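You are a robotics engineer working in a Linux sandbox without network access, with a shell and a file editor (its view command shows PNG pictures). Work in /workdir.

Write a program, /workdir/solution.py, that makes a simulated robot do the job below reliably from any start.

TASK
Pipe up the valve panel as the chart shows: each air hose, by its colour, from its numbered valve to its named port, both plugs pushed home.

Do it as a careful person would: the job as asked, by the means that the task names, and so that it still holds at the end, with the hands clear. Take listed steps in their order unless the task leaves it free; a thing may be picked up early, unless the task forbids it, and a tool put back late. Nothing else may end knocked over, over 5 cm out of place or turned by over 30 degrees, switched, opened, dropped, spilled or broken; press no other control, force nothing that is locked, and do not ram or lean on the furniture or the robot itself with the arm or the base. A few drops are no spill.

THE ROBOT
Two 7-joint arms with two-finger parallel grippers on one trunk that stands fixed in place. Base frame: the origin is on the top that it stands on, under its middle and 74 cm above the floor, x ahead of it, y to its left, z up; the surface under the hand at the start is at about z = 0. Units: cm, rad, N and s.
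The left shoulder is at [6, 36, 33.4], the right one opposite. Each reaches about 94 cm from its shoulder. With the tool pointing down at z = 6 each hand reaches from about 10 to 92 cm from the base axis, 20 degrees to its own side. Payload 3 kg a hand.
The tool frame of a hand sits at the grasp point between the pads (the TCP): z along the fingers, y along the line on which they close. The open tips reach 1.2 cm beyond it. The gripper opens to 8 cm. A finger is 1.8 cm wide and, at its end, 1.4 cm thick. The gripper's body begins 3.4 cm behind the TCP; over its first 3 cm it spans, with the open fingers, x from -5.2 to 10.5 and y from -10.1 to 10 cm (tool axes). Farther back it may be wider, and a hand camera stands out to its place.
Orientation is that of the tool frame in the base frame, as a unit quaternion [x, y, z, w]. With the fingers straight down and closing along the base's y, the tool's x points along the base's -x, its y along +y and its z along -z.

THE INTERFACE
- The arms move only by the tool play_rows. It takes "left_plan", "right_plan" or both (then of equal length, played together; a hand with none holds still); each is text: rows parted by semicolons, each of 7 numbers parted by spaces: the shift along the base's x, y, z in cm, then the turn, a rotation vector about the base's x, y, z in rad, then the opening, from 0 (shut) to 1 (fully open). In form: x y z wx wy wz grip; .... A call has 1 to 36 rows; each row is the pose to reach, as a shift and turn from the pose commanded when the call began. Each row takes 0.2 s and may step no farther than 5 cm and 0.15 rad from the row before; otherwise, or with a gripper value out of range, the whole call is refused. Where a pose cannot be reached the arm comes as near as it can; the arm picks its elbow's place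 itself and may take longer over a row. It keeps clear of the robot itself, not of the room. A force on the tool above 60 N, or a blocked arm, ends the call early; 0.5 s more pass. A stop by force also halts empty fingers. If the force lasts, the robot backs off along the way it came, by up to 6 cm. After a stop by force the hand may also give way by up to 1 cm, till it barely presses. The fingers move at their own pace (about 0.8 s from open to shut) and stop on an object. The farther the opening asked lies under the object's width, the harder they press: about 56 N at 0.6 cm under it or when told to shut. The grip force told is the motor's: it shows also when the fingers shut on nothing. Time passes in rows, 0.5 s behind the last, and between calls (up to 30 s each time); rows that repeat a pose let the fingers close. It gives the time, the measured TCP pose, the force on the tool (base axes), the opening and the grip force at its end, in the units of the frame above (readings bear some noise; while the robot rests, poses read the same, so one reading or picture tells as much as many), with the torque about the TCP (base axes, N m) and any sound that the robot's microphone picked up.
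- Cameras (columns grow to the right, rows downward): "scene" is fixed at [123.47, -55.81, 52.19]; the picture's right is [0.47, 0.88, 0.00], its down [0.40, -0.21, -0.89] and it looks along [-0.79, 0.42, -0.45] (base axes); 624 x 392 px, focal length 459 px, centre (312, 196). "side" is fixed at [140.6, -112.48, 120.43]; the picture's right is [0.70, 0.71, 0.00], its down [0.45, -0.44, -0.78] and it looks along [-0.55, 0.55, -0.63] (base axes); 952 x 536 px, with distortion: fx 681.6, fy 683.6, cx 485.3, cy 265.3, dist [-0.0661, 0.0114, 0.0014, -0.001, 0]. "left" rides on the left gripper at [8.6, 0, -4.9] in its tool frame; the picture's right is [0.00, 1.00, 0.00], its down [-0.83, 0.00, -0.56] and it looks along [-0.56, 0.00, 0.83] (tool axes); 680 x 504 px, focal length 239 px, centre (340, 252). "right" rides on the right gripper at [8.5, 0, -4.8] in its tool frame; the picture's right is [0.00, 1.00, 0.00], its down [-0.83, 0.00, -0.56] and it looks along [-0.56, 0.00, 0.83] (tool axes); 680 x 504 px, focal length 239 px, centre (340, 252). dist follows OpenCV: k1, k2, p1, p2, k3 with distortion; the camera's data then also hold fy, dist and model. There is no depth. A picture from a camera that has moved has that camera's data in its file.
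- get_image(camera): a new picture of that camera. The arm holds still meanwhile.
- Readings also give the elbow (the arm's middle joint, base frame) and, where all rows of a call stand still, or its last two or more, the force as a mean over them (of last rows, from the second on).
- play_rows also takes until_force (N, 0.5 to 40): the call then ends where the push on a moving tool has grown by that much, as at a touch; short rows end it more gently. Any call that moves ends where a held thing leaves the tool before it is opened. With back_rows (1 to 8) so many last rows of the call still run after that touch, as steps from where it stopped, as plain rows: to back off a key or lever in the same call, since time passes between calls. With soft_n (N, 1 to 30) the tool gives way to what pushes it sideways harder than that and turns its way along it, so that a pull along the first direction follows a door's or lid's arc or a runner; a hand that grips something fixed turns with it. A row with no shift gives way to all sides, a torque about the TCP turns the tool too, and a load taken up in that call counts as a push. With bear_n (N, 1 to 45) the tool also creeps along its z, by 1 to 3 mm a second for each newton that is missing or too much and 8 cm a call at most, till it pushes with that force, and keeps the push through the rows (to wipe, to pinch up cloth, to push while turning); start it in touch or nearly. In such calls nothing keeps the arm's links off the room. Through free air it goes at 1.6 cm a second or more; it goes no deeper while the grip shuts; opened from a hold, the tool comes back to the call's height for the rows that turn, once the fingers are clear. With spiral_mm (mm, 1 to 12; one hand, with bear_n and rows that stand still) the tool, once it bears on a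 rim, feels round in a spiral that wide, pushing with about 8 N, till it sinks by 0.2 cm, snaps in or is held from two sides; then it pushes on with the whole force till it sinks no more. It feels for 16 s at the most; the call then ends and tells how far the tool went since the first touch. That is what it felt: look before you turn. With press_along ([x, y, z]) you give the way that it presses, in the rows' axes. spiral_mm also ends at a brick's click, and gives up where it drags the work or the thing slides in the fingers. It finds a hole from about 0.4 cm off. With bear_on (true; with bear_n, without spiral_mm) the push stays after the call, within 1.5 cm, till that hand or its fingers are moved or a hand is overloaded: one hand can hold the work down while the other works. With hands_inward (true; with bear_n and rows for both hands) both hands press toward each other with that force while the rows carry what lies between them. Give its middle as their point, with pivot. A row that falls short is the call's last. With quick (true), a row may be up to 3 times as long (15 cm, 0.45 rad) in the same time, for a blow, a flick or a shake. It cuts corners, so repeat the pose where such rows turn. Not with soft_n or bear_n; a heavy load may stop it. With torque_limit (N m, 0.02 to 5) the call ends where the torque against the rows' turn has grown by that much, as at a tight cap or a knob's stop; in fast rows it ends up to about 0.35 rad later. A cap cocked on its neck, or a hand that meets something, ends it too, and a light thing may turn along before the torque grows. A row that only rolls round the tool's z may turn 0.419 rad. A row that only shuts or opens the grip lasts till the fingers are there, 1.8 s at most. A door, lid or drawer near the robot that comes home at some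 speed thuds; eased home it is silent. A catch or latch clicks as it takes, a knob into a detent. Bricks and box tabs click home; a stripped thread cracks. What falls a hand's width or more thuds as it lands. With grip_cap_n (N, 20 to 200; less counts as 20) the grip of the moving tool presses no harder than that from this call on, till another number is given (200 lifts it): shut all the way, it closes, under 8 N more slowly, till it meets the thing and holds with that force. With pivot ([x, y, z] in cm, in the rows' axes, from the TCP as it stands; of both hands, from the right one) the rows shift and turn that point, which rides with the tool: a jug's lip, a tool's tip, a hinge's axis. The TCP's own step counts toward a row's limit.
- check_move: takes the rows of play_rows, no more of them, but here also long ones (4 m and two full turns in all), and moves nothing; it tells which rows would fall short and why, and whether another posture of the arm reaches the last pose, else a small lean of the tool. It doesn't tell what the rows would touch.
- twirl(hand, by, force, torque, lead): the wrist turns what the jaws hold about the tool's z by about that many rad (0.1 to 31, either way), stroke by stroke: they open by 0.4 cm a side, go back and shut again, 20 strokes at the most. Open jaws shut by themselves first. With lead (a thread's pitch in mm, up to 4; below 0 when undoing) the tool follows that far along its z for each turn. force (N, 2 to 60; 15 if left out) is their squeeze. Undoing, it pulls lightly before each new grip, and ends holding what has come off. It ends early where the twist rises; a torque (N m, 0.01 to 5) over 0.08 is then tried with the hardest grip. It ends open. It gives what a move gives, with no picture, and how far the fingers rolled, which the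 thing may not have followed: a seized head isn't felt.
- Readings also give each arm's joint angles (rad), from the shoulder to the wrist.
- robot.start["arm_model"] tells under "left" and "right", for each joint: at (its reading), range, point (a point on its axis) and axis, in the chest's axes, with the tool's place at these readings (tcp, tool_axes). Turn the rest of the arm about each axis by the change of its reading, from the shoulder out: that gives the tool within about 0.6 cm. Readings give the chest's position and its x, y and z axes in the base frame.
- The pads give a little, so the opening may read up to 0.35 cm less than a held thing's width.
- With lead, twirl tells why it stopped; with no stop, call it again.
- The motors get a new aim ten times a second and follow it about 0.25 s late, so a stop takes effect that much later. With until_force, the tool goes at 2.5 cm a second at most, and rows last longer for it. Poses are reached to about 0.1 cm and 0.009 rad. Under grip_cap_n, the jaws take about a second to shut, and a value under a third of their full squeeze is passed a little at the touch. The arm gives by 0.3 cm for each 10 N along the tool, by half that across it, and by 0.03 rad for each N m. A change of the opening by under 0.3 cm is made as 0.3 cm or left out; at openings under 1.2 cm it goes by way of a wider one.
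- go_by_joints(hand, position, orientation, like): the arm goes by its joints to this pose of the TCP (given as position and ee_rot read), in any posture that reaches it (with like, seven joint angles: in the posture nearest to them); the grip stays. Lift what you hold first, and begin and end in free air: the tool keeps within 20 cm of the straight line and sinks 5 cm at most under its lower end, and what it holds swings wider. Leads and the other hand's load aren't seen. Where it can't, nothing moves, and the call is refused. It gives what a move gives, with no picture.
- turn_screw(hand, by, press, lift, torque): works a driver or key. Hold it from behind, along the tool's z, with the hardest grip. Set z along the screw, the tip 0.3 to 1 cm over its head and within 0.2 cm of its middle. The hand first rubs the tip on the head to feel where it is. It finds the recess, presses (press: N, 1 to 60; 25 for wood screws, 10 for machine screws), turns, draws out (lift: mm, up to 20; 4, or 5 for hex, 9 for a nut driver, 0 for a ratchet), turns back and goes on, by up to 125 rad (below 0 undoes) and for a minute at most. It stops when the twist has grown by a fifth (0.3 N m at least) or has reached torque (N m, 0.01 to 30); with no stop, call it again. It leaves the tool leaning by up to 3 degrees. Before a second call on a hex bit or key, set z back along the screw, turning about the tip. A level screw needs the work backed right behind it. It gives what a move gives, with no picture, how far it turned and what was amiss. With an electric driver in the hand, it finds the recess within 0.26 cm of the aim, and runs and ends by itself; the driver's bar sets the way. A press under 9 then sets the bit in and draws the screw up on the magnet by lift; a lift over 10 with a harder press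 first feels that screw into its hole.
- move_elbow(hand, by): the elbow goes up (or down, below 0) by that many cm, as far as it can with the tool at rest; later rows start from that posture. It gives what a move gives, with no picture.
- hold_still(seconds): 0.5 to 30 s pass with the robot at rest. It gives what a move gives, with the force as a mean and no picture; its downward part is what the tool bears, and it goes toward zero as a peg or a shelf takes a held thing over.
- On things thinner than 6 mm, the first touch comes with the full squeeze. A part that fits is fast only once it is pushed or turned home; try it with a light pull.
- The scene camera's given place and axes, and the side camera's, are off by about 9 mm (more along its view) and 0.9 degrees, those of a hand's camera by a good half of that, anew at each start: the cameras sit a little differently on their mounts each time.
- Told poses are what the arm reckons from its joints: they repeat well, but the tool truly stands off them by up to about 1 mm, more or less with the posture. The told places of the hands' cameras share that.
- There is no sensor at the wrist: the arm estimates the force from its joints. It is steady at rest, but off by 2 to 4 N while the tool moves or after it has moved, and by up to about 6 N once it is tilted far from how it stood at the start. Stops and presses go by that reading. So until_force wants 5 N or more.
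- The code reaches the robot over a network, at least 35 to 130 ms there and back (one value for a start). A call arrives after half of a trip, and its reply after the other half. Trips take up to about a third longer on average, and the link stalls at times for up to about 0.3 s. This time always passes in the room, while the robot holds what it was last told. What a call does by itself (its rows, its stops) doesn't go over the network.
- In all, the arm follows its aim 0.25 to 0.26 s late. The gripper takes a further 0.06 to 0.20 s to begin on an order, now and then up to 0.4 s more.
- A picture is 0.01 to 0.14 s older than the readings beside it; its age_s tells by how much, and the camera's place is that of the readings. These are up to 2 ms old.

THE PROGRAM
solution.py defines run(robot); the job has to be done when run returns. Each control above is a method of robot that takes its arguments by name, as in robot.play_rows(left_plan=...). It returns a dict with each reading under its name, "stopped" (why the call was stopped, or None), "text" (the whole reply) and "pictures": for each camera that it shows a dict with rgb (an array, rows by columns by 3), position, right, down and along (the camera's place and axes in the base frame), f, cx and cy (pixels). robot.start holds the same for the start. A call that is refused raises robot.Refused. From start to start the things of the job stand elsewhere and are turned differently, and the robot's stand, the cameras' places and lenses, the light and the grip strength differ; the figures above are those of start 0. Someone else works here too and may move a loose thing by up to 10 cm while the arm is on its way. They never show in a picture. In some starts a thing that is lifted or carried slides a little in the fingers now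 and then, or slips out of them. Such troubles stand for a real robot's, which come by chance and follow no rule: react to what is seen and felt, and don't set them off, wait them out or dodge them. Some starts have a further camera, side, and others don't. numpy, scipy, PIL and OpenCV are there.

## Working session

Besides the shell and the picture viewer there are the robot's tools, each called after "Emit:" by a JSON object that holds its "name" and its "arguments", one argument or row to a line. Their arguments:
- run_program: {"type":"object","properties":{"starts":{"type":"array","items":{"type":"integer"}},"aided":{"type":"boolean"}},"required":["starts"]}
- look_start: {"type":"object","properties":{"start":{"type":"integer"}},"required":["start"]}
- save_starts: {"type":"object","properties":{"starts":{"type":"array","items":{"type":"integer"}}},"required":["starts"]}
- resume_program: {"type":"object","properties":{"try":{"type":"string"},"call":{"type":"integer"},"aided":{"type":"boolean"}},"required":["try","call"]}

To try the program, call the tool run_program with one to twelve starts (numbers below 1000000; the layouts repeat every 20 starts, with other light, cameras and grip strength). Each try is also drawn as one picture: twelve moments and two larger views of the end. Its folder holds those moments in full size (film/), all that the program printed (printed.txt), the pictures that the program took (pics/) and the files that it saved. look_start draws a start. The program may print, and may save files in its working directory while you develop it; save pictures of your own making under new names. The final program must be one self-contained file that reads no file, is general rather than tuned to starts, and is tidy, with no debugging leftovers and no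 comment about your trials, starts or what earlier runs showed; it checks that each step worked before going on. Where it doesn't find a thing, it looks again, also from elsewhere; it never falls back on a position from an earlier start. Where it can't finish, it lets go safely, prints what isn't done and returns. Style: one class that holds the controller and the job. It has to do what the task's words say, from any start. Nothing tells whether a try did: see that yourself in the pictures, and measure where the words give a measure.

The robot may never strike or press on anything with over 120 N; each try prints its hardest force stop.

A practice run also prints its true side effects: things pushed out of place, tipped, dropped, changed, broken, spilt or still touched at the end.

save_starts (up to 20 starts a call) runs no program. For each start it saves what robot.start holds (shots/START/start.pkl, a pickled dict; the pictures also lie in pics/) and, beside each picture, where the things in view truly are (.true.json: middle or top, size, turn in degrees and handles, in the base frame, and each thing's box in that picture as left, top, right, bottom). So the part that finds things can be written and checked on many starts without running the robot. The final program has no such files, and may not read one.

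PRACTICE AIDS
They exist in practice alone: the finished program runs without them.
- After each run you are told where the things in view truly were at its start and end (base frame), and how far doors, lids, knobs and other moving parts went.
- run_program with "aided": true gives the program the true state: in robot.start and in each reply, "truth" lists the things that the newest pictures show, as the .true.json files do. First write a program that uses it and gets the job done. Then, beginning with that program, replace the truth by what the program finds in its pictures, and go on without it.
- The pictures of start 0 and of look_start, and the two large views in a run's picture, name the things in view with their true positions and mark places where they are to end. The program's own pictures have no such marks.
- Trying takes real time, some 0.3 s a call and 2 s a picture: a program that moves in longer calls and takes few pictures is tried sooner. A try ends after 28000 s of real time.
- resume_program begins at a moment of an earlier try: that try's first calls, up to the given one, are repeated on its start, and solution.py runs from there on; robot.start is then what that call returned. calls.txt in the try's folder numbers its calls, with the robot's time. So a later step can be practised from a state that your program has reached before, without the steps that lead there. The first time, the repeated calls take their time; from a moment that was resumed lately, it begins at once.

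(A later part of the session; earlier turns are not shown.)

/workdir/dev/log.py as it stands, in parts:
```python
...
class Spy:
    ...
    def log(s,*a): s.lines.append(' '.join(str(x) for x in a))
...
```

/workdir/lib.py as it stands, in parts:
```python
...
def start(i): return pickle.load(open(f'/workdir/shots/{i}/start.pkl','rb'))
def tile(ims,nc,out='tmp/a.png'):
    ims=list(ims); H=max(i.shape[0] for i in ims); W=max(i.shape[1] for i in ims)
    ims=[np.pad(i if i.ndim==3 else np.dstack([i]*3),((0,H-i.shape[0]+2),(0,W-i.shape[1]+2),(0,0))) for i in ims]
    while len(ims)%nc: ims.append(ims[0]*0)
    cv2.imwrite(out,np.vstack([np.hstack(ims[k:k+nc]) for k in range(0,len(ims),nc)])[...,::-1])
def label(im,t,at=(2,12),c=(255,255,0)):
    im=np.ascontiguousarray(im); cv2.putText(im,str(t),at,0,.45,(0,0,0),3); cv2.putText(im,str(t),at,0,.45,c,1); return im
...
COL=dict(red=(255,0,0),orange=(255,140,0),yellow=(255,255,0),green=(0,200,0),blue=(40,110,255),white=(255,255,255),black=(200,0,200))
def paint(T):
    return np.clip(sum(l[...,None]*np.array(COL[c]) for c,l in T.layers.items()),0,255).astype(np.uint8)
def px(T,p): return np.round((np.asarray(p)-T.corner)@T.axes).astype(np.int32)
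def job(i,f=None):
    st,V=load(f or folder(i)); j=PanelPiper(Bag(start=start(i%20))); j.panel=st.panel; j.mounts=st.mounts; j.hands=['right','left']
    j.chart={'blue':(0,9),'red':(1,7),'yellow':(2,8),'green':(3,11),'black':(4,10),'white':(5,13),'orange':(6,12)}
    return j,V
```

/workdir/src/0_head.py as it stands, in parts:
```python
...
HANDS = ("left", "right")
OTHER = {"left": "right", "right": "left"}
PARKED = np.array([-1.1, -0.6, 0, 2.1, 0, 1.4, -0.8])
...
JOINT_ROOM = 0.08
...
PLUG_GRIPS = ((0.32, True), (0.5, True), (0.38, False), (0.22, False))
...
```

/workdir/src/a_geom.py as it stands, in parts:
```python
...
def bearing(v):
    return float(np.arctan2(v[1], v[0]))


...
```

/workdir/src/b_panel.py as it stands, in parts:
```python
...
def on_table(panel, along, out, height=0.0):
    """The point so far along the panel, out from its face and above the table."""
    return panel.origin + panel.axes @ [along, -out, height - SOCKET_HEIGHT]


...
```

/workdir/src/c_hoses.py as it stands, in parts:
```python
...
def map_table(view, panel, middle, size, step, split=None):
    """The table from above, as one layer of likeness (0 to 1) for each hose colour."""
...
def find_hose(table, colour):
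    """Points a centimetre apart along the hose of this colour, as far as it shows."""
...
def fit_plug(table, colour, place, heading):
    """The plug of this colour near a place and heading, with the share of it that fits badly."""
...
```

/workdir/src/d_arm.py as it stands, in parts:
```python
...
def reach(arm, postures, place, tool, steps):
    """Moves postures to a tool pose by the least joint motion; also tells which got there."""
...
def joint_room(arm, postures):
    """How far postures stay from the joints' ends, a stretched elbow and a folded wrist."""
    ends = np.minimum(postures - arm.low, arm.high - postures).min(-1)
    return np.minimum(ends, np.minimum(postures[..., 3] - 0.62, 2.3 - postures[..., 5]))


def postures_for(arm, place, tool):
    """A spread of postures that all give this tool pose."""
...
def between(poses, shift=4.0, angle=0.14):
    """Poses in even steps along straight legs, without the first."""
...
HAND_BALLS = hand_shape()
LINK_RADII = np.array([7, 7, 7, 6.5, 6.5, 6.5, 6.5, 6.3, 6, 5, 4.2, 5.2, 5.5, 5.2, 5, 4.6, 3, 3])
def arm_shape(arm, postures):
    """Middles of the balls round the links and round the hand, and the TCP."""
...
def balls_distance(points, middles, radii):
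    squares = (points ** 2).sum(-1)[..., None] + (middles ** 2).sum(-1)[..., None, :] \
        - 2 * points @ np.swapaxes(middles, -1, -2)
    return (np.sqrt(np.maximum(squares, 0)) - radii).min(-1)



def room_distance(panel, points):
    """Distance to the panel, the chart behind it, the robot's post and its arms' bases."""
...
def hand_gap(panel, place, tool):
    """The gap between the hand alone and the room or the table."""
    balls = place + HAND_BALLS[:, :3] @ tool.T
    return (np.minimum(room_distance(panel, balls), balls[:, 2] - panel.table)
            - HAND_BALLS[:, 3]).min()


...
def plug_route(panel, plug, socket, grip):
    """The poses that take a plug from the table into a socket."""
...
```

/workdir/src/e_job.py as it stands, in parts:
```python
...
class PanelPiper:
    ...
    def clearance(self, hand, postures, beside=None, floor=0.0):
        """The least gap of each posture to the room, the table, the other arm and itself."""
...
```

```bash
cd /workdir && grep -v '^#' runs/010_start3/log.txt | sed -n '60,104p;176,191p;308,336p' | sed 's/ q \[[^]]*\]//' | cut -c1-190
```

```text
60 88.2 go_b r [33.96, -26.49, 22.32] F [-0.1, 0.9, 1.4] w 7.99 dq 0.05   
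61 pic 19 right look_at/study_chart
62 90.3 go_b r [38.25, -6.46, 30.64] F [-0.3, 0.3, 1.0] w 7.99 dq 0.01   
63 92.2 go_b r [33.85, -1.16, 38.06] F [0.5, 1.9, 1.1] w 7.99 dq 0.02   
64 94.2 go_b r [18.22, -2.76, 34.19] F [-0.4, 0.5, 0.3] w 7.99 dq 0.01   
65 95.0 go_b r [16.52, -3.02, 33.72] F [-0.3, 0.5, 0.4] w 7.99 dq 0.02   
66 pic 20 right look_at/survey
67 99.6 go_b r [23.69, -1.99, 18.93] F [0.2, -0.1, -0.3] w 7.99 dq 0.05   
68 101.8 go_b r [35.17, -12.25, 9.72] F [-0.6, -0.5, -0.3] w 7.99 dq 0.07   
69 pic 21 right close_look/shift
70 103.3 play r [35.1, -12.27, 2.66] F [0.1, 0.4, 0.5] w 7.7    
71 107.2 play r [35.04, -12.27, 0.59] F [-0.7, -0.2, 1.3] w 7.72  {'until_force': 7}  stopped in row 17 (right hand): the force on the tool changed by as much as was asked; the commanded pos
72 108.1 play r [35.21, -12.27, 0.71] F [0.8, -0.5, -0.1] w 7.7    
73 110.5 play r [35.21, -12.26, 0.71] F [0.8, -0.3, 0.0] w 0.46    
74 113.7 play r [23.6, 2.91, 6.73] F [0.6, 0.0, 1.1] w 0.46    
75 114.8 play r [23.56, 2.79, 2.67] F [0.6, 0.7, 0.4] w 0.46    
76 118.1 play r [23.59, 2.89, 1.17] F [0.1, -0.2, 3.4] w 0.46  {'until_force': 7}  stopped in row 14 (right hand): the force on the tool changed by as much as was asked; the commanded pose n
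77 118.9 play r [23.62, 2.81, 1.23] F [0.1, 0.7, 1.6] w 0.46    
78 120.4 play r [23.62, 2.81, 1.22] F [0.1, 0.8, 1.1] w 2.27    
79 122.4 play r [23.71, 2.82, 12.43] F [-0.5, 0.7, -0.3] w 2.27    
80 124.4 go_b r [29.24, -4.08, 33.76] F [-0.3, 0.0, 0.7] w 2.27 dq 0.02   
81 pic 22 right look_at/survey
82 128.3 go_b r [55.27, -35.52, 26.25] F [-0.3, 0.1, -0.3] w 2.27 dq 0.00   
83 130.1 go_b r [54.0, -64.94, 26.87] F [0.4, -0.2, 1.1] w 2.27 dq 0.21   
84 132.7 go_b r [45.47, -46.67, 11.92] F [0.7, 1.9, 0.1] w 2.27 dq 0.07   
85 133.9 go_b r [37.64, -45.85, 9.98] F [-1.1, 0.7, -0.4] w 2.27 dq 0.07   
86 pic 23 right close_look/plug_in
87 135.4 play r [37.55, -45.92, 2.93] F [-0.3, -0.3, 0.6] w 2.27    
88 139.4 play r [37.63, -45.87, 0.8] F [-0.9, -0.3, 0.9] w 2.27  {'until_force': 7}  stopped in row 17 (right hand): the force on the tool changed by as much as was asked; the commanded pose
89 140.1 play r [37.51, -45.77, 0.93] F [-0.9, 0.7, 0.3] w 2.27    
90 141.9 play r [37.5, -45.76, 0.92] F [-0.3, 0.7, 0.2] w 1.49    
91 147.5 play r [37.41, -17.31, 4.24] F [0.7, 1.5, 1.2] w 1.49    
92 148.4 play r [38.1, -17.48, 4.23] F [-0.3, 0.1, 0.9] w 1.49    
93 151.7 play r [39.44, -17.51, 4.3] F [-2.3, 0.7, 0.5] w 1.49  {'bear_n': 12, 'spiral_mm': 5}  stopped in row 5 (right hand): it sank and bears again, or is held from two sides; the command
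94 153.3 play r [39.88, -17.57, 4.33] F [-21.5, 0.5, 1.5] w 1.49  {'bear_n': 26} ['heard: snap'] 
95 154.1 play r [39.89, -17.57, 4.32] F [-13.3, 0.2, 0.7] w 1.49    
96 154.8 play r [39.89, -17.57, 4.31] F [-8.0, 0.2, 0.3] w 1.49    
97 155.6 play r [39.89, -17.57, 4.31] F [-5.4, 0.2, 0.1] w 1.49    
98 156.3 play r [39.88, -17.57, 4.3] F [-3.3, 0.2, -0.5] w 1.49    
99 157.9 play r [39.98, -17.57, 4.3] F [-0.7, -0.5, -0.6] w 2.38    
100 159.5 play r [37.91, -17.32, 12.46] F [-0.4, -0.1, 0.1] w 2.38    
101 161.4 go_b r [33.65, 4.47, 21.87] F [0.1, 0.5, -0.2] w 2.38 dq 0.07   
102 163.4 go_b r [20.84, 0.24, 32.32] F [0.9, -0.4, 0.7] w 2.38 dq 0.06   
103 164.4 go_b r [16.47, -3.07, 33.77] F [-0.4, 0.4, 0.8] w 2.38 dq 0.07   
104 pic 24 right look_at/survey
176 307.9 play l [39.76, -0.16, 12.47] F [-0.9, 0.0, -0.7] w 2.4    
177 309.9 go_b l [16.47, -3.02, 33.76] F [-0.1, 1.1, 1.4] w 2.4 dq 0.01   
178 pic 32 left look_at/survey
179 314.6 go_b l [42.2, 23.16, 19.54] F [0.0, -2.1, 0.6] w 2.4 dq 0.03   
180 316.9 go_b l [40.97, 61.82, 40.07] F [-0.1, -2.7, 1.3] w 2.4 dq 0.03   
181 318.3 go_b l [24.17, 71.79, 57.12] F [0.7, -1.0, -0.4] w 2.4 dq 0.03   
182 320.4 go_b r [52.91, -57.98, 37.49] F [-0.7, 0.3, 0.7] w 2.38 dq 0.01   
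183 322.4 go_b r [45.89, -46.34, 15.58] F [0.7, 1.3, -0.6] w 2.38 dq 0.03   
184 go_by_joints right REFUSED it found no way there; nothing moved [-1.7  -0.2   2.1   2.91  2.42 -0.26 -0.67]
185 323.7 go_b r [39.23, -43.02, 12.02] F [-0.2, -1.1, 1.0] w 2.38 dq 0.11   
186 go_by_joints right REFUSED it found no way there; nothing moved [-1.7  -0.2   2.1   2.91  2.42 -0.26 -0.67]
187 324.8 go_b r [38.59, -40.65, 13.06] F [0.0, 0.6, 0.2] w 2.38 dq 0.06   
188 go_by_joints right REFUSED it found no way there; nothing moved [-1.7  -0.2   2.1   2.91  2.42 -0.26 -0.67]
189 327.0 go_b r [55.91, -8.36, 28.55] F [0.5, 0.6, 0.6] w 2.38 dq 0.04   
190 329.0 go_b r [36.88, -2.29, 31.17] F [0.1, 0.3, -1.3] w 2.38 dq 0.02   
191 330.0 go_b r [29.26, -4.07, 33.79] F [-0.3, 0.8, 0.0] w 2.38 dq 0.06   
308 542.3 play l [28.71, -17.06, 0.88] F [-1.0, -0.3, -0.2] w 1.49    
309 554.4 play l [37.69, -13.19, 4.24] F [0.5, 0.4, 3.7] w 1.49  {'until_force': 16}  
310 555.3 play l [38.47, -13.21, 4.18] F [-1.9, 2.8, 2.1] w 1.49    
311 563.0 play l [39.81, -13.39, 4.18] F [-1.2, 0.6, 1.8] w 1.49  {'bear_n': 12, 'spiral_mm': 5}  stopped in row 5 (left hand): it sank and bears again, or is held from two sides; the comman
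312 564.5 play l [39.87, -13.39, 4.2] F [-25.9, 11.1, 7.0] w 1.49  {'bear_n': 26}  
313 566.1 play l [39.99, -13.4, 4.21] F [-35.1, 13.1, 9.0] w 1.49  {'bear_n': 36}  
314 567.6 play l [40.01, -13.4, 4.21] F [-42.3, 15.8, 10.2] w 1.49  {'bear_n': 45}  
315 568.4 play l [40.01, -13.4, 4.21] F [-30.5, 11.9, 7.7] w 1.49    
316 569.2 play l [40.01, -13.39, 4.19] F [-18.3, 5.7, 4.3] w 1.49    
317 570.0 play l [40.01, -13.39, 4.19] F [-13.3, 4.3, 3.3] w 1.49    
318 570.7 play l [40.0, -13.39, 4.18] F [-8.8, 2.7, 2.3] w 1.49    
319 571.5 play l [39.99, -13.38, 4.18] F [-4.2, 1.3, 1.4] w 1.49    
320 573.4 play l [38.02, -13.24, 4.22] F [0.6, 0.2, 2.0] w 1.49    
321 574.5 play l [38.49, -13.27, 4.62] F [0.6, -0.9, -0.5] w 1.49    
322 581.3 play l [39.79, -13.28, 4.21] F [-1.6, 1.6, -0.7] w 1.49  {'bear_n': 12, 'spiral_mm': 5}  stopped in row 5 (left hand): it sank and bears again, or is held from two sides; the comma
323 582.8 play l [39.92, -13.3, 4.23] F [-24.2, 8.2, 4.4] w 1.49  {'bear_n': 26}  
324 584.4 play l [40.02, -13.33, 4.24] F [-36.0, 13.9, 8.3] w 1.49  {'bear_n': 36}  
325 586.0 play l [40.05, -13.34, 4.24] F [-42.7, 16.2, 10.0] w 1.49  {'bear_n': 45}  
326 586.7 play l [40.04, -13.32, 4.23] F [-27.7, 8.4, 6.3] w 1.49    
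327 587.5 play l [40.04, -13.32, 4.22] F [-20.7, 5.9, 5.0] w 1.49    
328 588.2 play l [40.02, -13.32, 4.22] F [-14.4, 3.4, 3.9] w 1.49    
329 589.0 play l [40.02, -13.31, 4.21] F [-9.0, 1.6, 2.7] w 1.49    
330 589.8 play l [40.01, -13.31, 4.21] F [-6.6, 0.9, 2.2] w 1.49    
331 590.5 play l [40.0, -13.31, 4.21] F [-4.3, 0.2, 1.9] w 1.49    
332 592.7 play l [37.95, -13.11, 4.21] F [0.8, 1.5, 1.1] w 1.49    
333 593.6 play l [38.38, -13.24, 3.73] F [-3.0, 3.3, 3.2] w 1.49    
334 597.1 play l [38.96, -13.28, 3.67] F [0.0, 2.2, 0.6] w 1.49  {'bear_n': 12, 'spiral_mm': 5}  stopped in row 5 (left hand): it sank and bears again, or is held from two sides; the command
335 598.5 play l [37.97, -13.24, 3.63] F [0.7, 0.2, 1.2] w 1.49    
336 610.0 play l [28.69, -17.04, 2.95] F [-0.3, -1.4, 0.5] w 1.49  {'until_force': 16}  
```

```bash
cd /workdir && cat > tmp/m.py <<'E'
import sys,cv2,numpy as np
# m.py folder ncols x0 x1 y0 y1 zoom names...
f=sys.argv[1]; nc=int(sys.argv[2]); x0,x1,y0,y1=map(int,sys.argv[3:7]); z=float(sys.argv[7]); ims=[]
for n in sys.argv[8:]:
    im=cv2.imread(f'runs/{f}/{n[0]}_{int(n[1:]):03d}.jpg')
    if n[0]=='s': im=cv2.resize(im[y0:y1,x0:x1],None,fx=z,fy=z)
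    cv2.putText(im,n,(2,12),0,.45,(0,255,255),1); ims.append(im)
H=max(i.shape[0] for i in ims); W=max(i.shape[1] for i in ims)
ims=[np.pad(i,((0,H-i.shape[0]+2),(0,W-i.shape[1]+2),(0,0))) for i in ims]
while len(ims)%nc: ims.append(ims[0]*0)
cv2.imwrite('tmp/a.png',np.vstack([np.hstack(ims[k:k+nc]) for k in range(0,len(ims),nc)]))
E
python3 tmp/m.py 010_start3 3 440 790 50 290 1.3 s213 s234 s266 s385 s404 s420 s577 s791 s970
grep -A1 'bear_n.: [234]' runs/010_start3/log.txt | grep -v '^#' | grep bear_n | sed 's/ q \[[^]]*\]//; s/ w 1...//; s/play//' | cut -c1-110; grep REFUSED runs/010_start3/log.txt | sed 's/.*moved//' | uniq -c;  python3 -c "
exec(open('lib.py').read()); s=start(0); print(s['arm_model']['right']['range'])"
```

```text
94 153.3  r [39.88, -17.57, 4.33] F [-21.5, 0.5, 1.5]  {'bear_n': 26} ['heard: snap'] 
171 302.0  l [41.45, -0.29, 4.23] F [-19.2, 9.5, 3.7]  {'bear_n': 26} ['heard: snap'] 
204 359.5  r [42.73, 16.51, 4.26] F [-25.4, -4.3, 4.3]  {'bear_n': 26} ['heard: snap'] 
312 564.5  l [39.87, -13.39, 4.2] F [-25.9, 11.1, 7.0]  {'bear_n': 26}  
313 566.1  l [39.99, -13.4, 4.21] F [-35.1, 13.1, 9.0]  {'bear_n': 36}  
314 567.6  l [40.01, -13.4, 4.21] F [-42.3, 15.8, 10.2]  {'bear_n': 45}  
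323 582.8  l [39.92, -13.3, 4.23] F [-24.2, 8.2, 4.4]  {'bear_n': 26}  
324 584.4  l [40.02, -13.33, 4.24] F [-36.0, 13.9, 8.3]  {'bear_n': 36}  
325 586.0  l [40.05, -13.34, 4.24] F [-42.7, 16.2, 10.0]  {'bear_n': 45}  
376 691.8  r [42.42, 12.33, 4.21] F [-20.2, -3.4, 4.1]  {'bear_n': 26} ['heard: snap'] 
474 891.4  r [43.48, 24.87, 4.32] F [-21.0, -4.1, 3.7]  {'bear_n': 26} ['heard: snap'] 
498 942.0  l [39.52, -21.64, 4.26] F [-21.9, 9.2, 3.2]  {'bear_n': 26}  
499 943.6  l [39.75, -21.71, 4.26] F [-36.3, 18.2, 6.4]  {'bear_n': 36} ['heard: snap'] 
526 1003.5  r [41.98, 8.12, 4.3] F [-22.2, -4.3, 4.6]  {'bear_n': 26}  
527 1005.1  r [42.21, 8.11, 4.3] F [-37.4, -7.9, 6.9]  {'bear_n': 36} ['heard: snap'] 
603 1152.4  l [38.89, -25.95, 4.24] F [-25.3, 16.2, 7.2]  {'bear_n': 26}  
604 1154.0  l [38.9, -25.97, 4.23] F [-33.5, 19.8, 8.8]  {'bear_n': 36}  
605 1155.5  l [39.39, -25.98, 4.14] F [-43.4, 24.1, 10.1]  {'bear_n': 45} ['heard: snap'] 
668 1278.6  r [41.36, 3.95, 4.32] F [-27.1, -4.7, 4.4]  {'bear_n': 26}  
669 1280.1  r [41.71, 3.93, 4.28] F [-37.2, -5.6, 6.4]  {'bear_n': 36} ['heard: snap'] 
693 1321.0  l [40.71, -9.18, 4.15] F [-26.3, 11.4, 7.1]  {'bear_n': 26} ['heard: snap'] 
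909 1690.3  r [43.03, 20.71, 4.32] F [-22.8, -4.4, 4.7]  {'bear_n': 26}  
910 1691.9  r [43.23, 20.71, 4.3] F [-37.4, -10.3, 6.7]  {'bear_n': 36} ['heard: snap'] 
      3  [-1.7  -0.2   2.1   2.91  2.42 -0.26 -0.67]
      3  [ 1.02  0.89  0.2   1.6  -1.17 -0.04 -2.26]
      3  [ 1.03  0.84  0.15  1.63 -1.45 -0.03 -1.91]
      3  [ 0.54  1.28  1.08  1.41 -1.13  0.81 -3.26]
      3  [ 0.62  0.91  0.73  1.71 -0.97  0.51 -2.73]
      3  [ 1.53  0.64 -1.5   2.83 -2.45 -0.49  1.24]
      3  [ 0.91  0.76  0.38  1.77 -0.52  0.35 -2.94]
      3  [ 0.55  1.27  1.07  1.41 -1.11  0.8  -3.26]
      3  [ 1.05 -1.48 -1.69  2.87 -1.31  1.52 -1.79]
      3  [ 0.54  1.26  1.06  1.42 -1.11  0.8  -3.26]
      3  [ 0.74 -1.15 -1.64  2.86 -1.15  1.25 -1.94]
      1  [ 0.62  1.4   1.2   1.15 -1.22  1.09 -0.19]
[[-2.86234, 2.86234], [-1.72788, 1.72788], [-2.86234, 2.86234], [0.10472, 3.03687], [-2.86234, 2.86234], [-0.57596, 3.12414], [-3.64774, 2.07694]]
```

View /workdir/tmp/a.png

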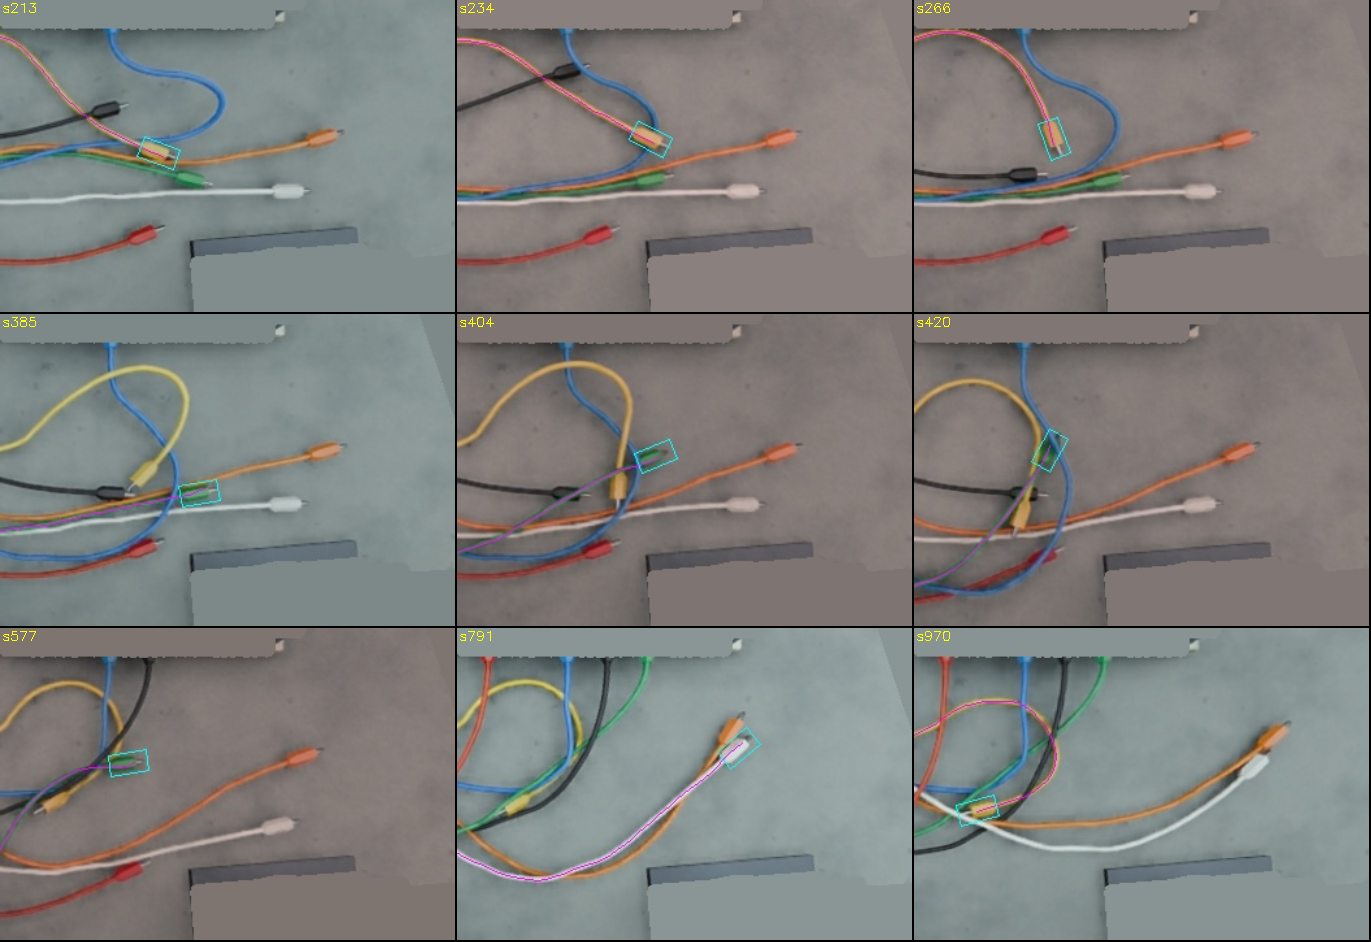

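```bash
cd /workdir && ls runs | head -12; ls runs/004*/pics runs/003*/pics | head -50; cat dev/e4.py | head -30
```

```text
002_start3
003_start3
004_start3
005_start3
006_start20
006_start21
006_start22
006_start24
006_start25
006_start27
006_start28
006_start29
runs/003_start3/pics:
000_left.json
000_left.png
000_right.json
000_right.png
000_scene.json
000_scene.png
000_side.json
000_side.png
005_right.json
005_right.png
007_right.json
007_right.png
009_right.json
009_right.png
012_right.json
012_right.png
014_right.json
014_right.png
016_right.json
016_right.png
018_right.json
018_right.png
021_left.json
021_left.png
024_right.json
024_right.png
025_left.json
025_left.png
026_side.json
026_side.png

runs/004_start3/pics:
000_left.json
000_left.png
000_right.json
000_right.png
000_scene.json
000_scene.png
000_side.json
000_side.png
002_left.json
002_left.png
004_left.json
004_left.png
007_left.json
007_left.png
009_left.json
009_left.png
011_left.json
def run(robot):
    d=Dev(robot); up=np.array([0,0,1.]); h='left'; d.grip[h]=0
    s=np.array([44.229,12.178,3.389]); u=np.array([np.cos(-1.653),np.sin(-1.653),0]);n=np.cross([0,0,1],u); hd=np.arctan2(n[1],n[0]); F=np.array([u,n,up])
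    T=.4; RB=tool_rot(hd+np.pi,-T)
    def rep(t): print('  ##',t,(F@(d.pose(h)[0]-s-up*.88)).round(2),(F@d.st[h+'_contact_force']).round(1),(F@Rot.from_matrix(d.pose(h)[1]@RB.T).as_rotvec()).round(3),[l for l in d.st['text'].split('\n') if not l.startswith(('left_','right','chest','t:','left joints'))])
    try:
        for du,dz in((0,0),(.15,0),(.3,0),(-.15,0),(-.3,0),(0,.15),(0,.3),(0,-.15),(0,-.3)):
            for k in range(2): d.go(h,s-n*3.3+up*(.88+dz)+u*du,RB,step=1); rep('pre %s %s'%(du,dz))
            d.rel(h,[[*(n*k*.1),0,0,0,0] for k in range(1,20)],until_force=8); rep('touch')
            d.rel(h,[[*(-n*1),0,0,0,0]]); rep('back')
        d.go(h,s-n*3.1+up*(.88+.2)+u*.25,RB,step=1); rep('pre')
        d.rel(h,[[0,0,0,0,0,0,0]]*3,bear_n=12,spiral_mm=5,press_along=n.tolist()); rep('spiral'); d.shot(h)
        for f in (15,20,25,30,40):
            d.rel(h,[[0,0,0,0,0,0,0]]*5,bear_n=f,press_along=n.tolist()); rep('bear %d'%f)
        p=d.shot(h); print([t for t in p['reply']['truth'] if t['name']=='green hose plug'])
        d.rel(h,[[*(-n*k*.1),0,0,0,0] for k in range(1,10)],until_force=6); rep('pull')
        d.rel(h,[[0,0,0,0,0,0,.27]]*2)
        d.rel(h,[[*(-n*1+up*2),0,0,0,.27],[*(-n*2+up*6),0,0,0,.27]]); p=d.shot(h); print([t for t in p['reply']['truth'] if t['name']=='green hose plug'])
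        d.shot('right')
    finally: d.save()
```

```bash
cd /workdir && ls runs/004*/pics/*.png runs/005*/pics/*.png | tr '\n' ' '; python3 -c "
exec(open('lib.py').read())
fs=['runs/003_start3/pics/024_right.png','runs/003_start3/pics/018_right.png']+sorted(glob.glob('runs/004*/pics/0*left.png'))[2:]+sorted(glob.glob('runs/005*/pics/0*left.png'))[-2:]
tile([label(cv2.resize(cv2.imread(f)[170:400,260:420,::-1],None,fx=2,fy=2,interpolation=cv2.INTER_CUBIC),f[5:8]+f[-14:]) for f in fs],4)"
```

```text
runs/004_start3/pics/000_left.png runs/004_start3/pics/000_right.png runs/004_start3/pics/000_scene.png runs/004_start3/pics/000_side.png runs/004_start3/pics/002_left.png runs/004_start3/pics/004_left.png runs/004_start3/pics/007_left.png runs/004_start3/pics/009_left.png runs/004_start3/pics/011_left.png runs/004_start3/pics/014_left.png runs/004_start3/pics/016_left.png runs/004_start3/pics/021_left.png runs/004_start3/pics/022_right.png runs/004_start3/pics/025_left.png runs/004_start3/pics/026_right.png runs/005_start3/pics/069_left.png runs/005_start3/pics/076_left.png runs/005_start3/pics/081_left.png runs/005_start3/pics/082_right.png 
```

View /workdir/tmp/a.png

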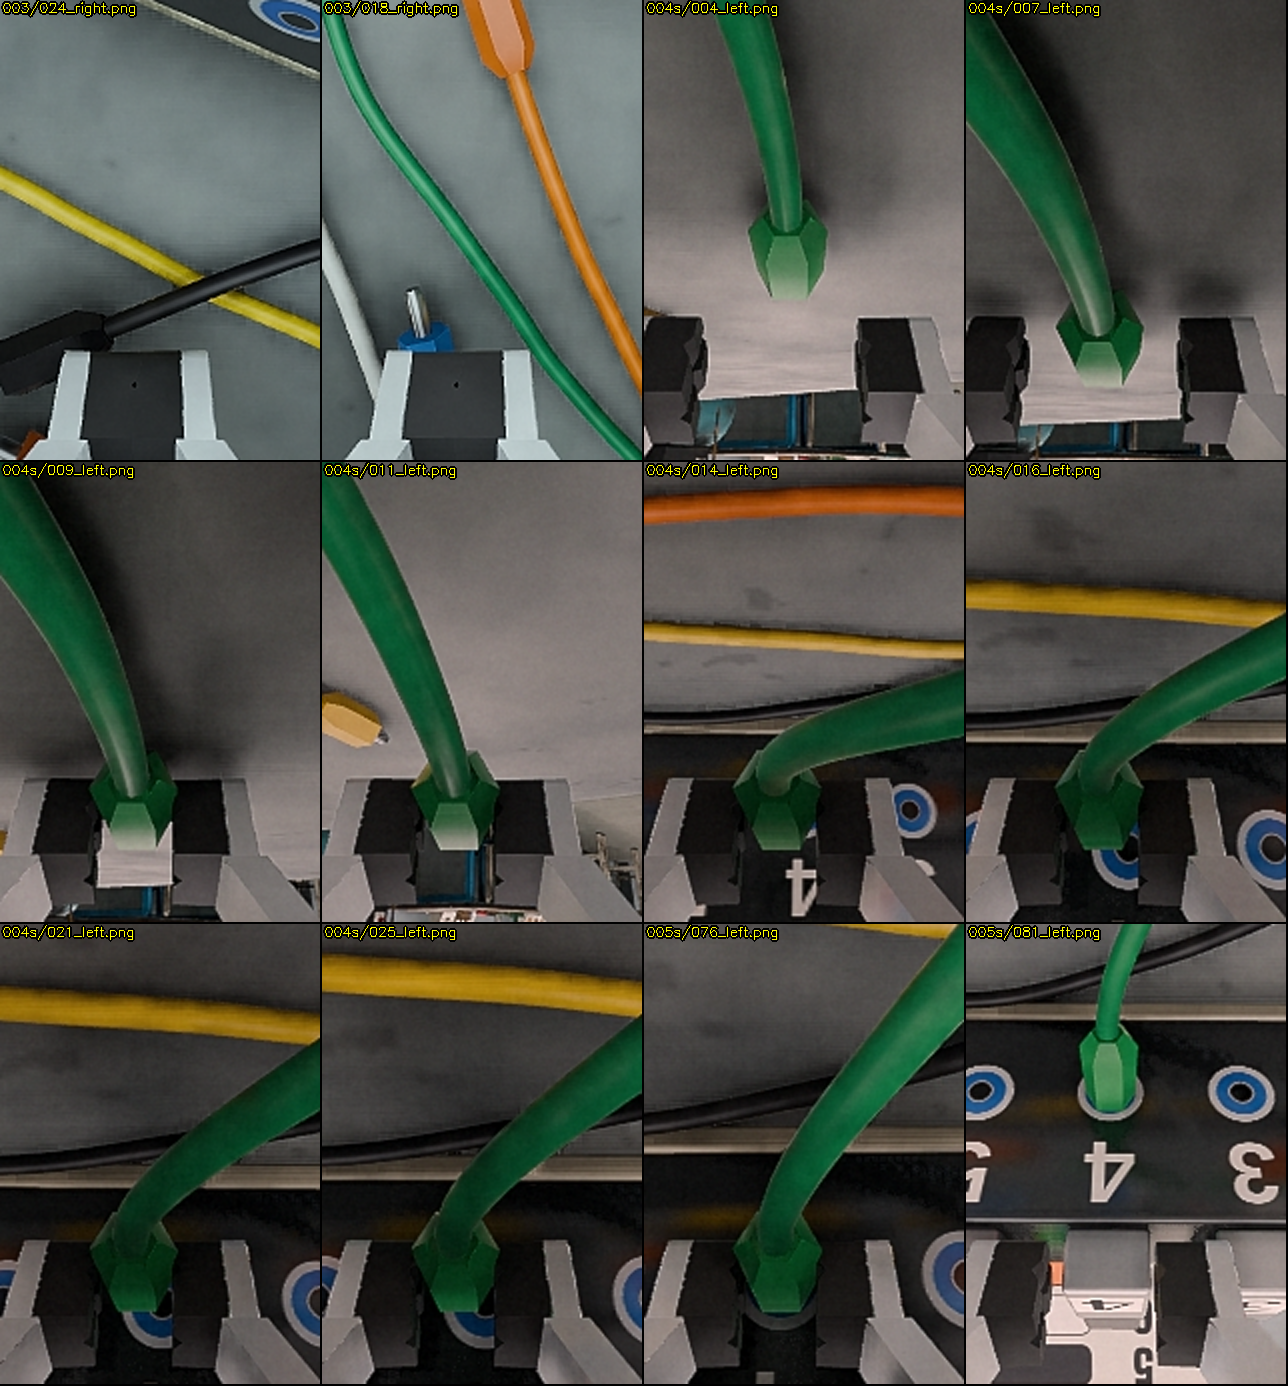

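```bash
cd /workdir
cat > tmp/t4.py <<'E'
exec(open('lib.py').read())
j,V=job(3,'runs/010_start3'); P=j.panel
def parts(hand,q):
    links,balls,tcp=arm_shape(j.arms[hand],q); tl,tb,_=arm_shape(j.arms[OTHER[hand]],PARKED)
    m=np.concatenate([links[:,4:],balls],1); r=np.r_[LINK_RADII[4:],HAND_BALLS[:,3]]
    g=dict(room=room_distance(P,m)-r,other=balls_distance(m,tl,LINK_RADII)-r,own=np.c_[np.full((1,7),99),balls_distance(m[:,7:],links[:,:5],LINK_RADII[:5])-r[7:]])
    return tcp[0].round(0),{k:(round(float(v.min()),1),int(v.argmin())) for k,v in g.items()}
seen=set()
for l in open('runs/010_start3/log.txt'):
    if 'REFUSED' in l:
        q=l[l.index('[')+1:l.index(']')]
        if q in seen: continue
        seen.add(q); print(l.split()[2],q,*parts(l.split()[2],np.array(q.split(),float)))
def why(hand,poses):
    arm=j.arms[hand]; g=[hand_gap(P,*p) for p in poses]
    if min(g)<.1: return 'gap@%d %.1f'%(np.argmin(g),min(g))
    Q=postures_for(arm,*poses[0]); 
    if not len(Q): return 'nostart'
    for k in range(len(poses)-1):
      for pl,t in between(poses[k:k+2],5.,.25):
        Q,there=reach(arm,Q,pl,t,3); room=joint_room(arm,Q)>JOINT_ROOM; cl=j.clearance(hand,Q)>.1
        keep=there&room&cl
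        if not keep.any(): return f'leg{k} there{there.sum()} room{room.sum()} clear{cl.sum()} {Q[0].round(1)} {parts(hand,Q[0])[1] if not cl[0] else ""}'
        Q=Q[keep]
    return 'ok %d'%len(Q)
for (u,d,h,s) in ((66,12,-1.2,12),(74,6,-1.1,13),(63.6,19.4,-1.35,13),(-14.8,22.5,1.57,1)):
    plug=Bag(place=on_table(P,u,d,.72),heading=P.heading+h); print(u,d,h,s,plug.place)
    for g in PLUG_GRIPS:
        for hand in HANDS: print('  ',g,hand,why(hand,plug_route(P,plug,s,g).poses))
E
python3 tmp/t4.py
```

```text
right -1.7  -0.2   2.1   2.91  2.42 -0.26 -0.67 [ 27. -42.  10.] {'room': (2.1, 17), 'other': (32.8, 1), 'own': (1.2, 10)}
left  1.02  0.89  0.2   1.6  -1.17 -0.04 -2.26 [ 25. -38.  10.] {'room': (1.1, 57), 'other': (4.3, 9), 'own': (33.0, 7)}
left  1.03  0.84  0.15  1.63 -1.45 -0.03 -1.91 [ 26. -35.  10.] {'room': (1.9, 55), 'other': (5.4, 9), 'own': (32.6, 10)}
right  0.54  1.28  1.08  1.41 -1.13  0.81 -3.26 [25. 39. 10.] {'room': (1.5, 16), 'other': (4.0, 7), 'own': (34.0, 7)}
left  0.62  0.91  0.73  1.71 -0.97  0.51 -2.73 [ 26. -33.  10.] {'room': (2.0, 54), 'other': (3.6, 9), 'own': (32.6, 7)}
left  1.53  0.64 -1.5   2.83 -2.45 -0.49  1.24 [24. 39. 10.] {'room': (1.1, 16), 'other': (25.4, 2), 'own': (3.7, 9)}
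left  0.91  0.76  0.38  1.77 -0.52  0.35 -2.94 [ 26. -33.  10.] {'room': (2.2, 54), 'other': (3.8, 9), 'own': (33.2, 7)}
right  0.55  1.27  1.07  1.41 -1.11  0.8  -3.26 [24. 39. 10.] {'room': (1.1, 16), 'other': (3.6, 7), 'own': (34.0, 7)}
right  1.05 -1.48 -1.69  2.87 -1.31  1.52 -1.79 [ 31. -36.  10.] {'room': (5.3, 16), 'other': (60.8, 13), 'own': (2.0, 7)}
right  0.54  1.26  1.06  1.42 -1.11  0.8  -3.26 [25. 38. 10.] {'room': (1.8, 16), 'other': (4.2, 7), 'own': (34.0, 7)}
right  0.74 -1.15 -1.64  2.86 -1.15  1.25 -1.94 [ 29. -46.  10.] {'room': (7.4, 16), 'other': (66.9, 7), 'own': (2.8, 7)}
left  0.62  1.4   1.2   1.15 -1.22  1.09 -0.19 [ 28. -40.  10.] {'room': (4.8, 14), 'other': (1.7, 7), 'own': (34.8, 7)}
66 12 -1.2 12 [ 27.933 -40.075   0.12 ]
   (0.32, True) left leg0 there12 room12 clear0 [ 0.6  1.2  0.9  1.4 -1.2  0.8 -2.5] {'room': (2.5, 55), 'other': (2.6, 10), 'own': (34.0, 7)}
   (0.32, True) right leg3 there0 room0 clear0 [ 1.5  0.4 -1.6  3.  -2.  -0.2  0.1] {'room': (2.5, 55), 'other': (30.2, 1), 'own': (-0.5, 7)}
   (0.5, True) left leg3 there9 room9 clear0 [ 0.4  1.4  1.2  1.6 -1.7  0.8 -2.3] {'room': (2.1, 55), 'other': (2.4, 10), 'own': (33.0, 7)}
   (0.5, True) right leg4 there1 room0 clear1 [-1.8 -0.2  2.7  3.   1.9 -0.4 -3.1] 
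   (0.38, False) left leg0 there22 room22 clear0 [-1.2 -1.2  2.3  1.4  1.2  0.7 -0.6] {'room': (-4.3, 7), 'other': (-3.7, 6), 'own': (35.2, 8)}
   (0.38, False) right leg4 there4 room3 clear1 [-1.4 -0.2  2.   2.9  2.5 -0.3 -0.8] {'room': (3.1, 17), 'other': (30.0, 1), 'own': (1.8, 10)}
   (0.22, False) left leg3 there1 room1 clear0 [ 0.6  1.3  1.   1.3 -1.2  0.9  0.5] {'room': (2.8, 17), 'other': (2.9, 10), 'own': (34.4, 7)}
   (0.22, False) right leg3 there0 room1 clear0 [ 1.3  0.3 -1.5  2.9 -2.1 -0.2 -3. ] {'room': (2.8, 17), 'other': (34.6, 1), 'own': (1.3, 7)}
74 6 -1.1 13 [ 33.265 -48.535   0.12 ]
   (0.32, True) left leg0 there0 room0 clear1 [ 1.2  1.4  0.3  0.5 -0.4  0.9 -3. ] {'room': (2.0, 7), 'other': (1.1, 6), 'own': (35.1, 8)}
   (0.32, True) right leg4 there0 room0 clear1 [ 2.3  0.1 -2.3  2.8 -2.9 -0.1 -0.1] 
   (0.5, True) left leg0 there0 room0 clear10 [ 1.1  1.7  0.7  0.4 -0.9  0.7 -2.9] 
   (0.5, True) right leg4 there1 room1 clear0 [ 1.7  0.4 -1.9  2.9 -2.3 -0.  -0. ] {'room': (5.4, 14), 'other': (32.3, 1), 'own': (2.0, 10)}
   (0.38, False) left nostart
   (0.38, False) right leg4 there2 room2 clear0 [-1.4 -0.3  1.7  2.9  2.5 -0.1 -1.4] {'room': (6.6, 56), 'other': (30.2, 1), 'own': (2.1, 10)}
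   (0.22, False) left nostart
   (0.22, False) right leg3 there0 room1 clear1 [-0.2  0.1  0.2  2.7  2.4 -0.3 -1.2] 
63.6 19.4 -1.35 13 [ 20.752 -37.083   0.12 ]
   (0.32, True) left gap@2 -3.5
   (0.32, True) right gap@2 -3.5
   (0.5, True) left gap@1 -3.7
   (0.5, True) right gap@1 -3.7
   (0.38, False) left gap@2 -3.5
   (0.38, False) right gap@2 -3.5
   (0.22, False) left gap@2 -3.3
   (0.22, False) right gap@2 -3.3
-14.8 22.5 1.57 1 [24.018 41.31   0.12 ]
   (0.32, True) left gap@1 -0.2
   (0.32, True) right gap@1 -0.2
   (0.5, True) left gap@4 -0.2
   (0.5, True) right gap@4 -0.2
   (0.38, False) left gap@0 -0.2
   (0.38, False) right gap@0 -0.2
   (0.22, False) left gap@4 -0.2
   (0.22, False) right gap@4 -0.2
```

```bash
cd /workdir && cat > tmp/t5.py <<'E'
exec(open('lib.py').read())
f=sys.argv[1]; j,V=job(int(f.split('start')[1]),'runs/'+f); P=j.panel; ims=[]
for n in map(int,sys.argv[2:]):
    v=[v for v in V if v.n==n][0]
    T=map_table(v,P,on_table(P,30,22,.6),(130,64),.15); im=paint(T)
    for c in j.chart:
        l=find_hose(T,c)
        if len(l)>3:
            for w in (l,l[::-1]):
                p=fit_plug(T,c,w[0],bearing(w[0]-w[3])); cv2.circle(im,px(T,w[0]).tolist(),6,COL[c]); label(im,'%d/%.2f'%(len(l),p.doubt),(px(T,w[0])+5).tolist(),COL[c])
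    ims+=[T.picture[40:330,60:780],im[40:330,60:780]]
tile(ims,2)
E
python3 tmp/t5.py 010_start3 343 1029
```

```text
(no output)
```

View /workdir/tmp/a.png

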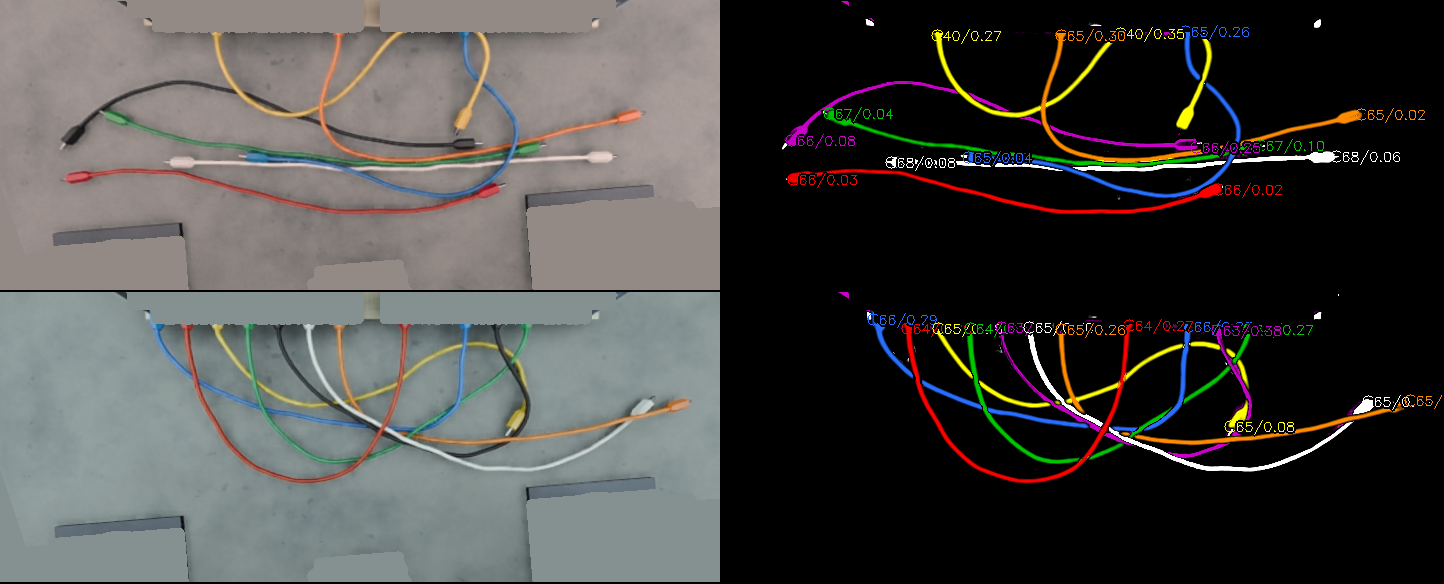

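```bash
cd /workdir && grep -E '^(27[01]|82[789]|83[01]|103[789]|1040|439|93|311|334) ' runs/010_start3/log.txt | sed 's/ q \[[^]]*\]//' | cut -c1-160; ls runs/010_start3 | grep -v jpg; grep -E '^ *(93|334) ' runs/010_start3/calls.txt | cut -c1-400; du -sh runs/010_start3; df -h . | tail -1
```

```text
93 151.7 play r [39.44, -17.51, 4.3] F [-2.3, 0.7, 0.5] w 1.49  {'bear_n': 12, 'spiral_mm': 5}  stopped in row 5 (right hand): it sank and bears again, or is he
270 476.6 play l [28.93, -20.95, 3.0] F [-2.4, -1.4, 0.2] w 2.27    
271 478.4 play l [28.94, -21.01, 2.7] F [-2.1, 1.8, 0.4] w 2.27  {'until_force': 7}  stopped in row 6 (left hand): the force on the tool changed by as much as w
311 563.0 play l [39.81, -13.39, 4.18] F [-1.2, 0.6, 1.8] w 1.49  {'bear_n': 12, 'spiral_mm': 5}  stopped in row 5 (left hand): it sank and bears again, or is h
334 597.1 play l [38.96, -13.28, 3.67] F [0.0, 2.2, 0.6] w 1.49  {'bear_n': 12, 'spiral_mm': 5}  stopped in row 5 (left hand): it sank and bears again, or is he
439 808.2 play l [28.73, -22.29, 5.94] F [6.4, 2.8, -1.6] w 0.43  {'until_force': 16}  stopped in row 5 (left hand): the force on the tool changed by as much as
827 1527.8 play l [24.44, -11.34, 2.75] F [-0.2, 0.5, 2.2] w 2.38    
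828 1531.1 play l [24.41, -11.29, 1.1] F [0.0, 1.7, 1.3] w 2.38  {'until_force': 7}  stopped in row 14 (left hand): the force on the tool changed by as much as 
829 1532.6 play l [24.28, -11.37, 1.2] F [1.1, 2.0, -1.8] w 2.4    
830 1534.2 play l [24.28, -11.37, 1.21] F [1.0, 1.6, -1.9] w 1.49    
831 1538.0 play l [23.11, -11.32, 6.79] F [5.0, -5.4, -1.3] w 1.49  {'until_force': 16}  stopped in row 5 (left hand): the force on the tool changed by as much 
1037 1911.8 play l [25.99, -24.9, 1.07] F [1.2, -0.6, 4.8] w 2.38  {'until_force': 7}  stopped in row 14 (left hand): the force on the tool changed by as much a
1038 1913.3 play l [25.68, -24.99, 1.08] F [1.7, 0.5, 2.9] w 2.4    
1039 1919.5 play l [25.76, -24.93, 1.07] F [1.9, 0.0, 2.5] w 1.59    
1040 1924.6 play l [24.36, -20.54, 6.65] F [7.5, 2.3, -0.7] w 1.65  {'until_force': 16}  stopped in row 6 (left hand): the force on the tool changed by as much 
calls.txt
data.pkl
film
film.png
log.txt
pics
printed.txt
solution.py
93 151.7 s play_rows
334 617.0 s play_rows
193M	runs/010_start3
/dev/vda        252G  2.5G   79G   3% /
```

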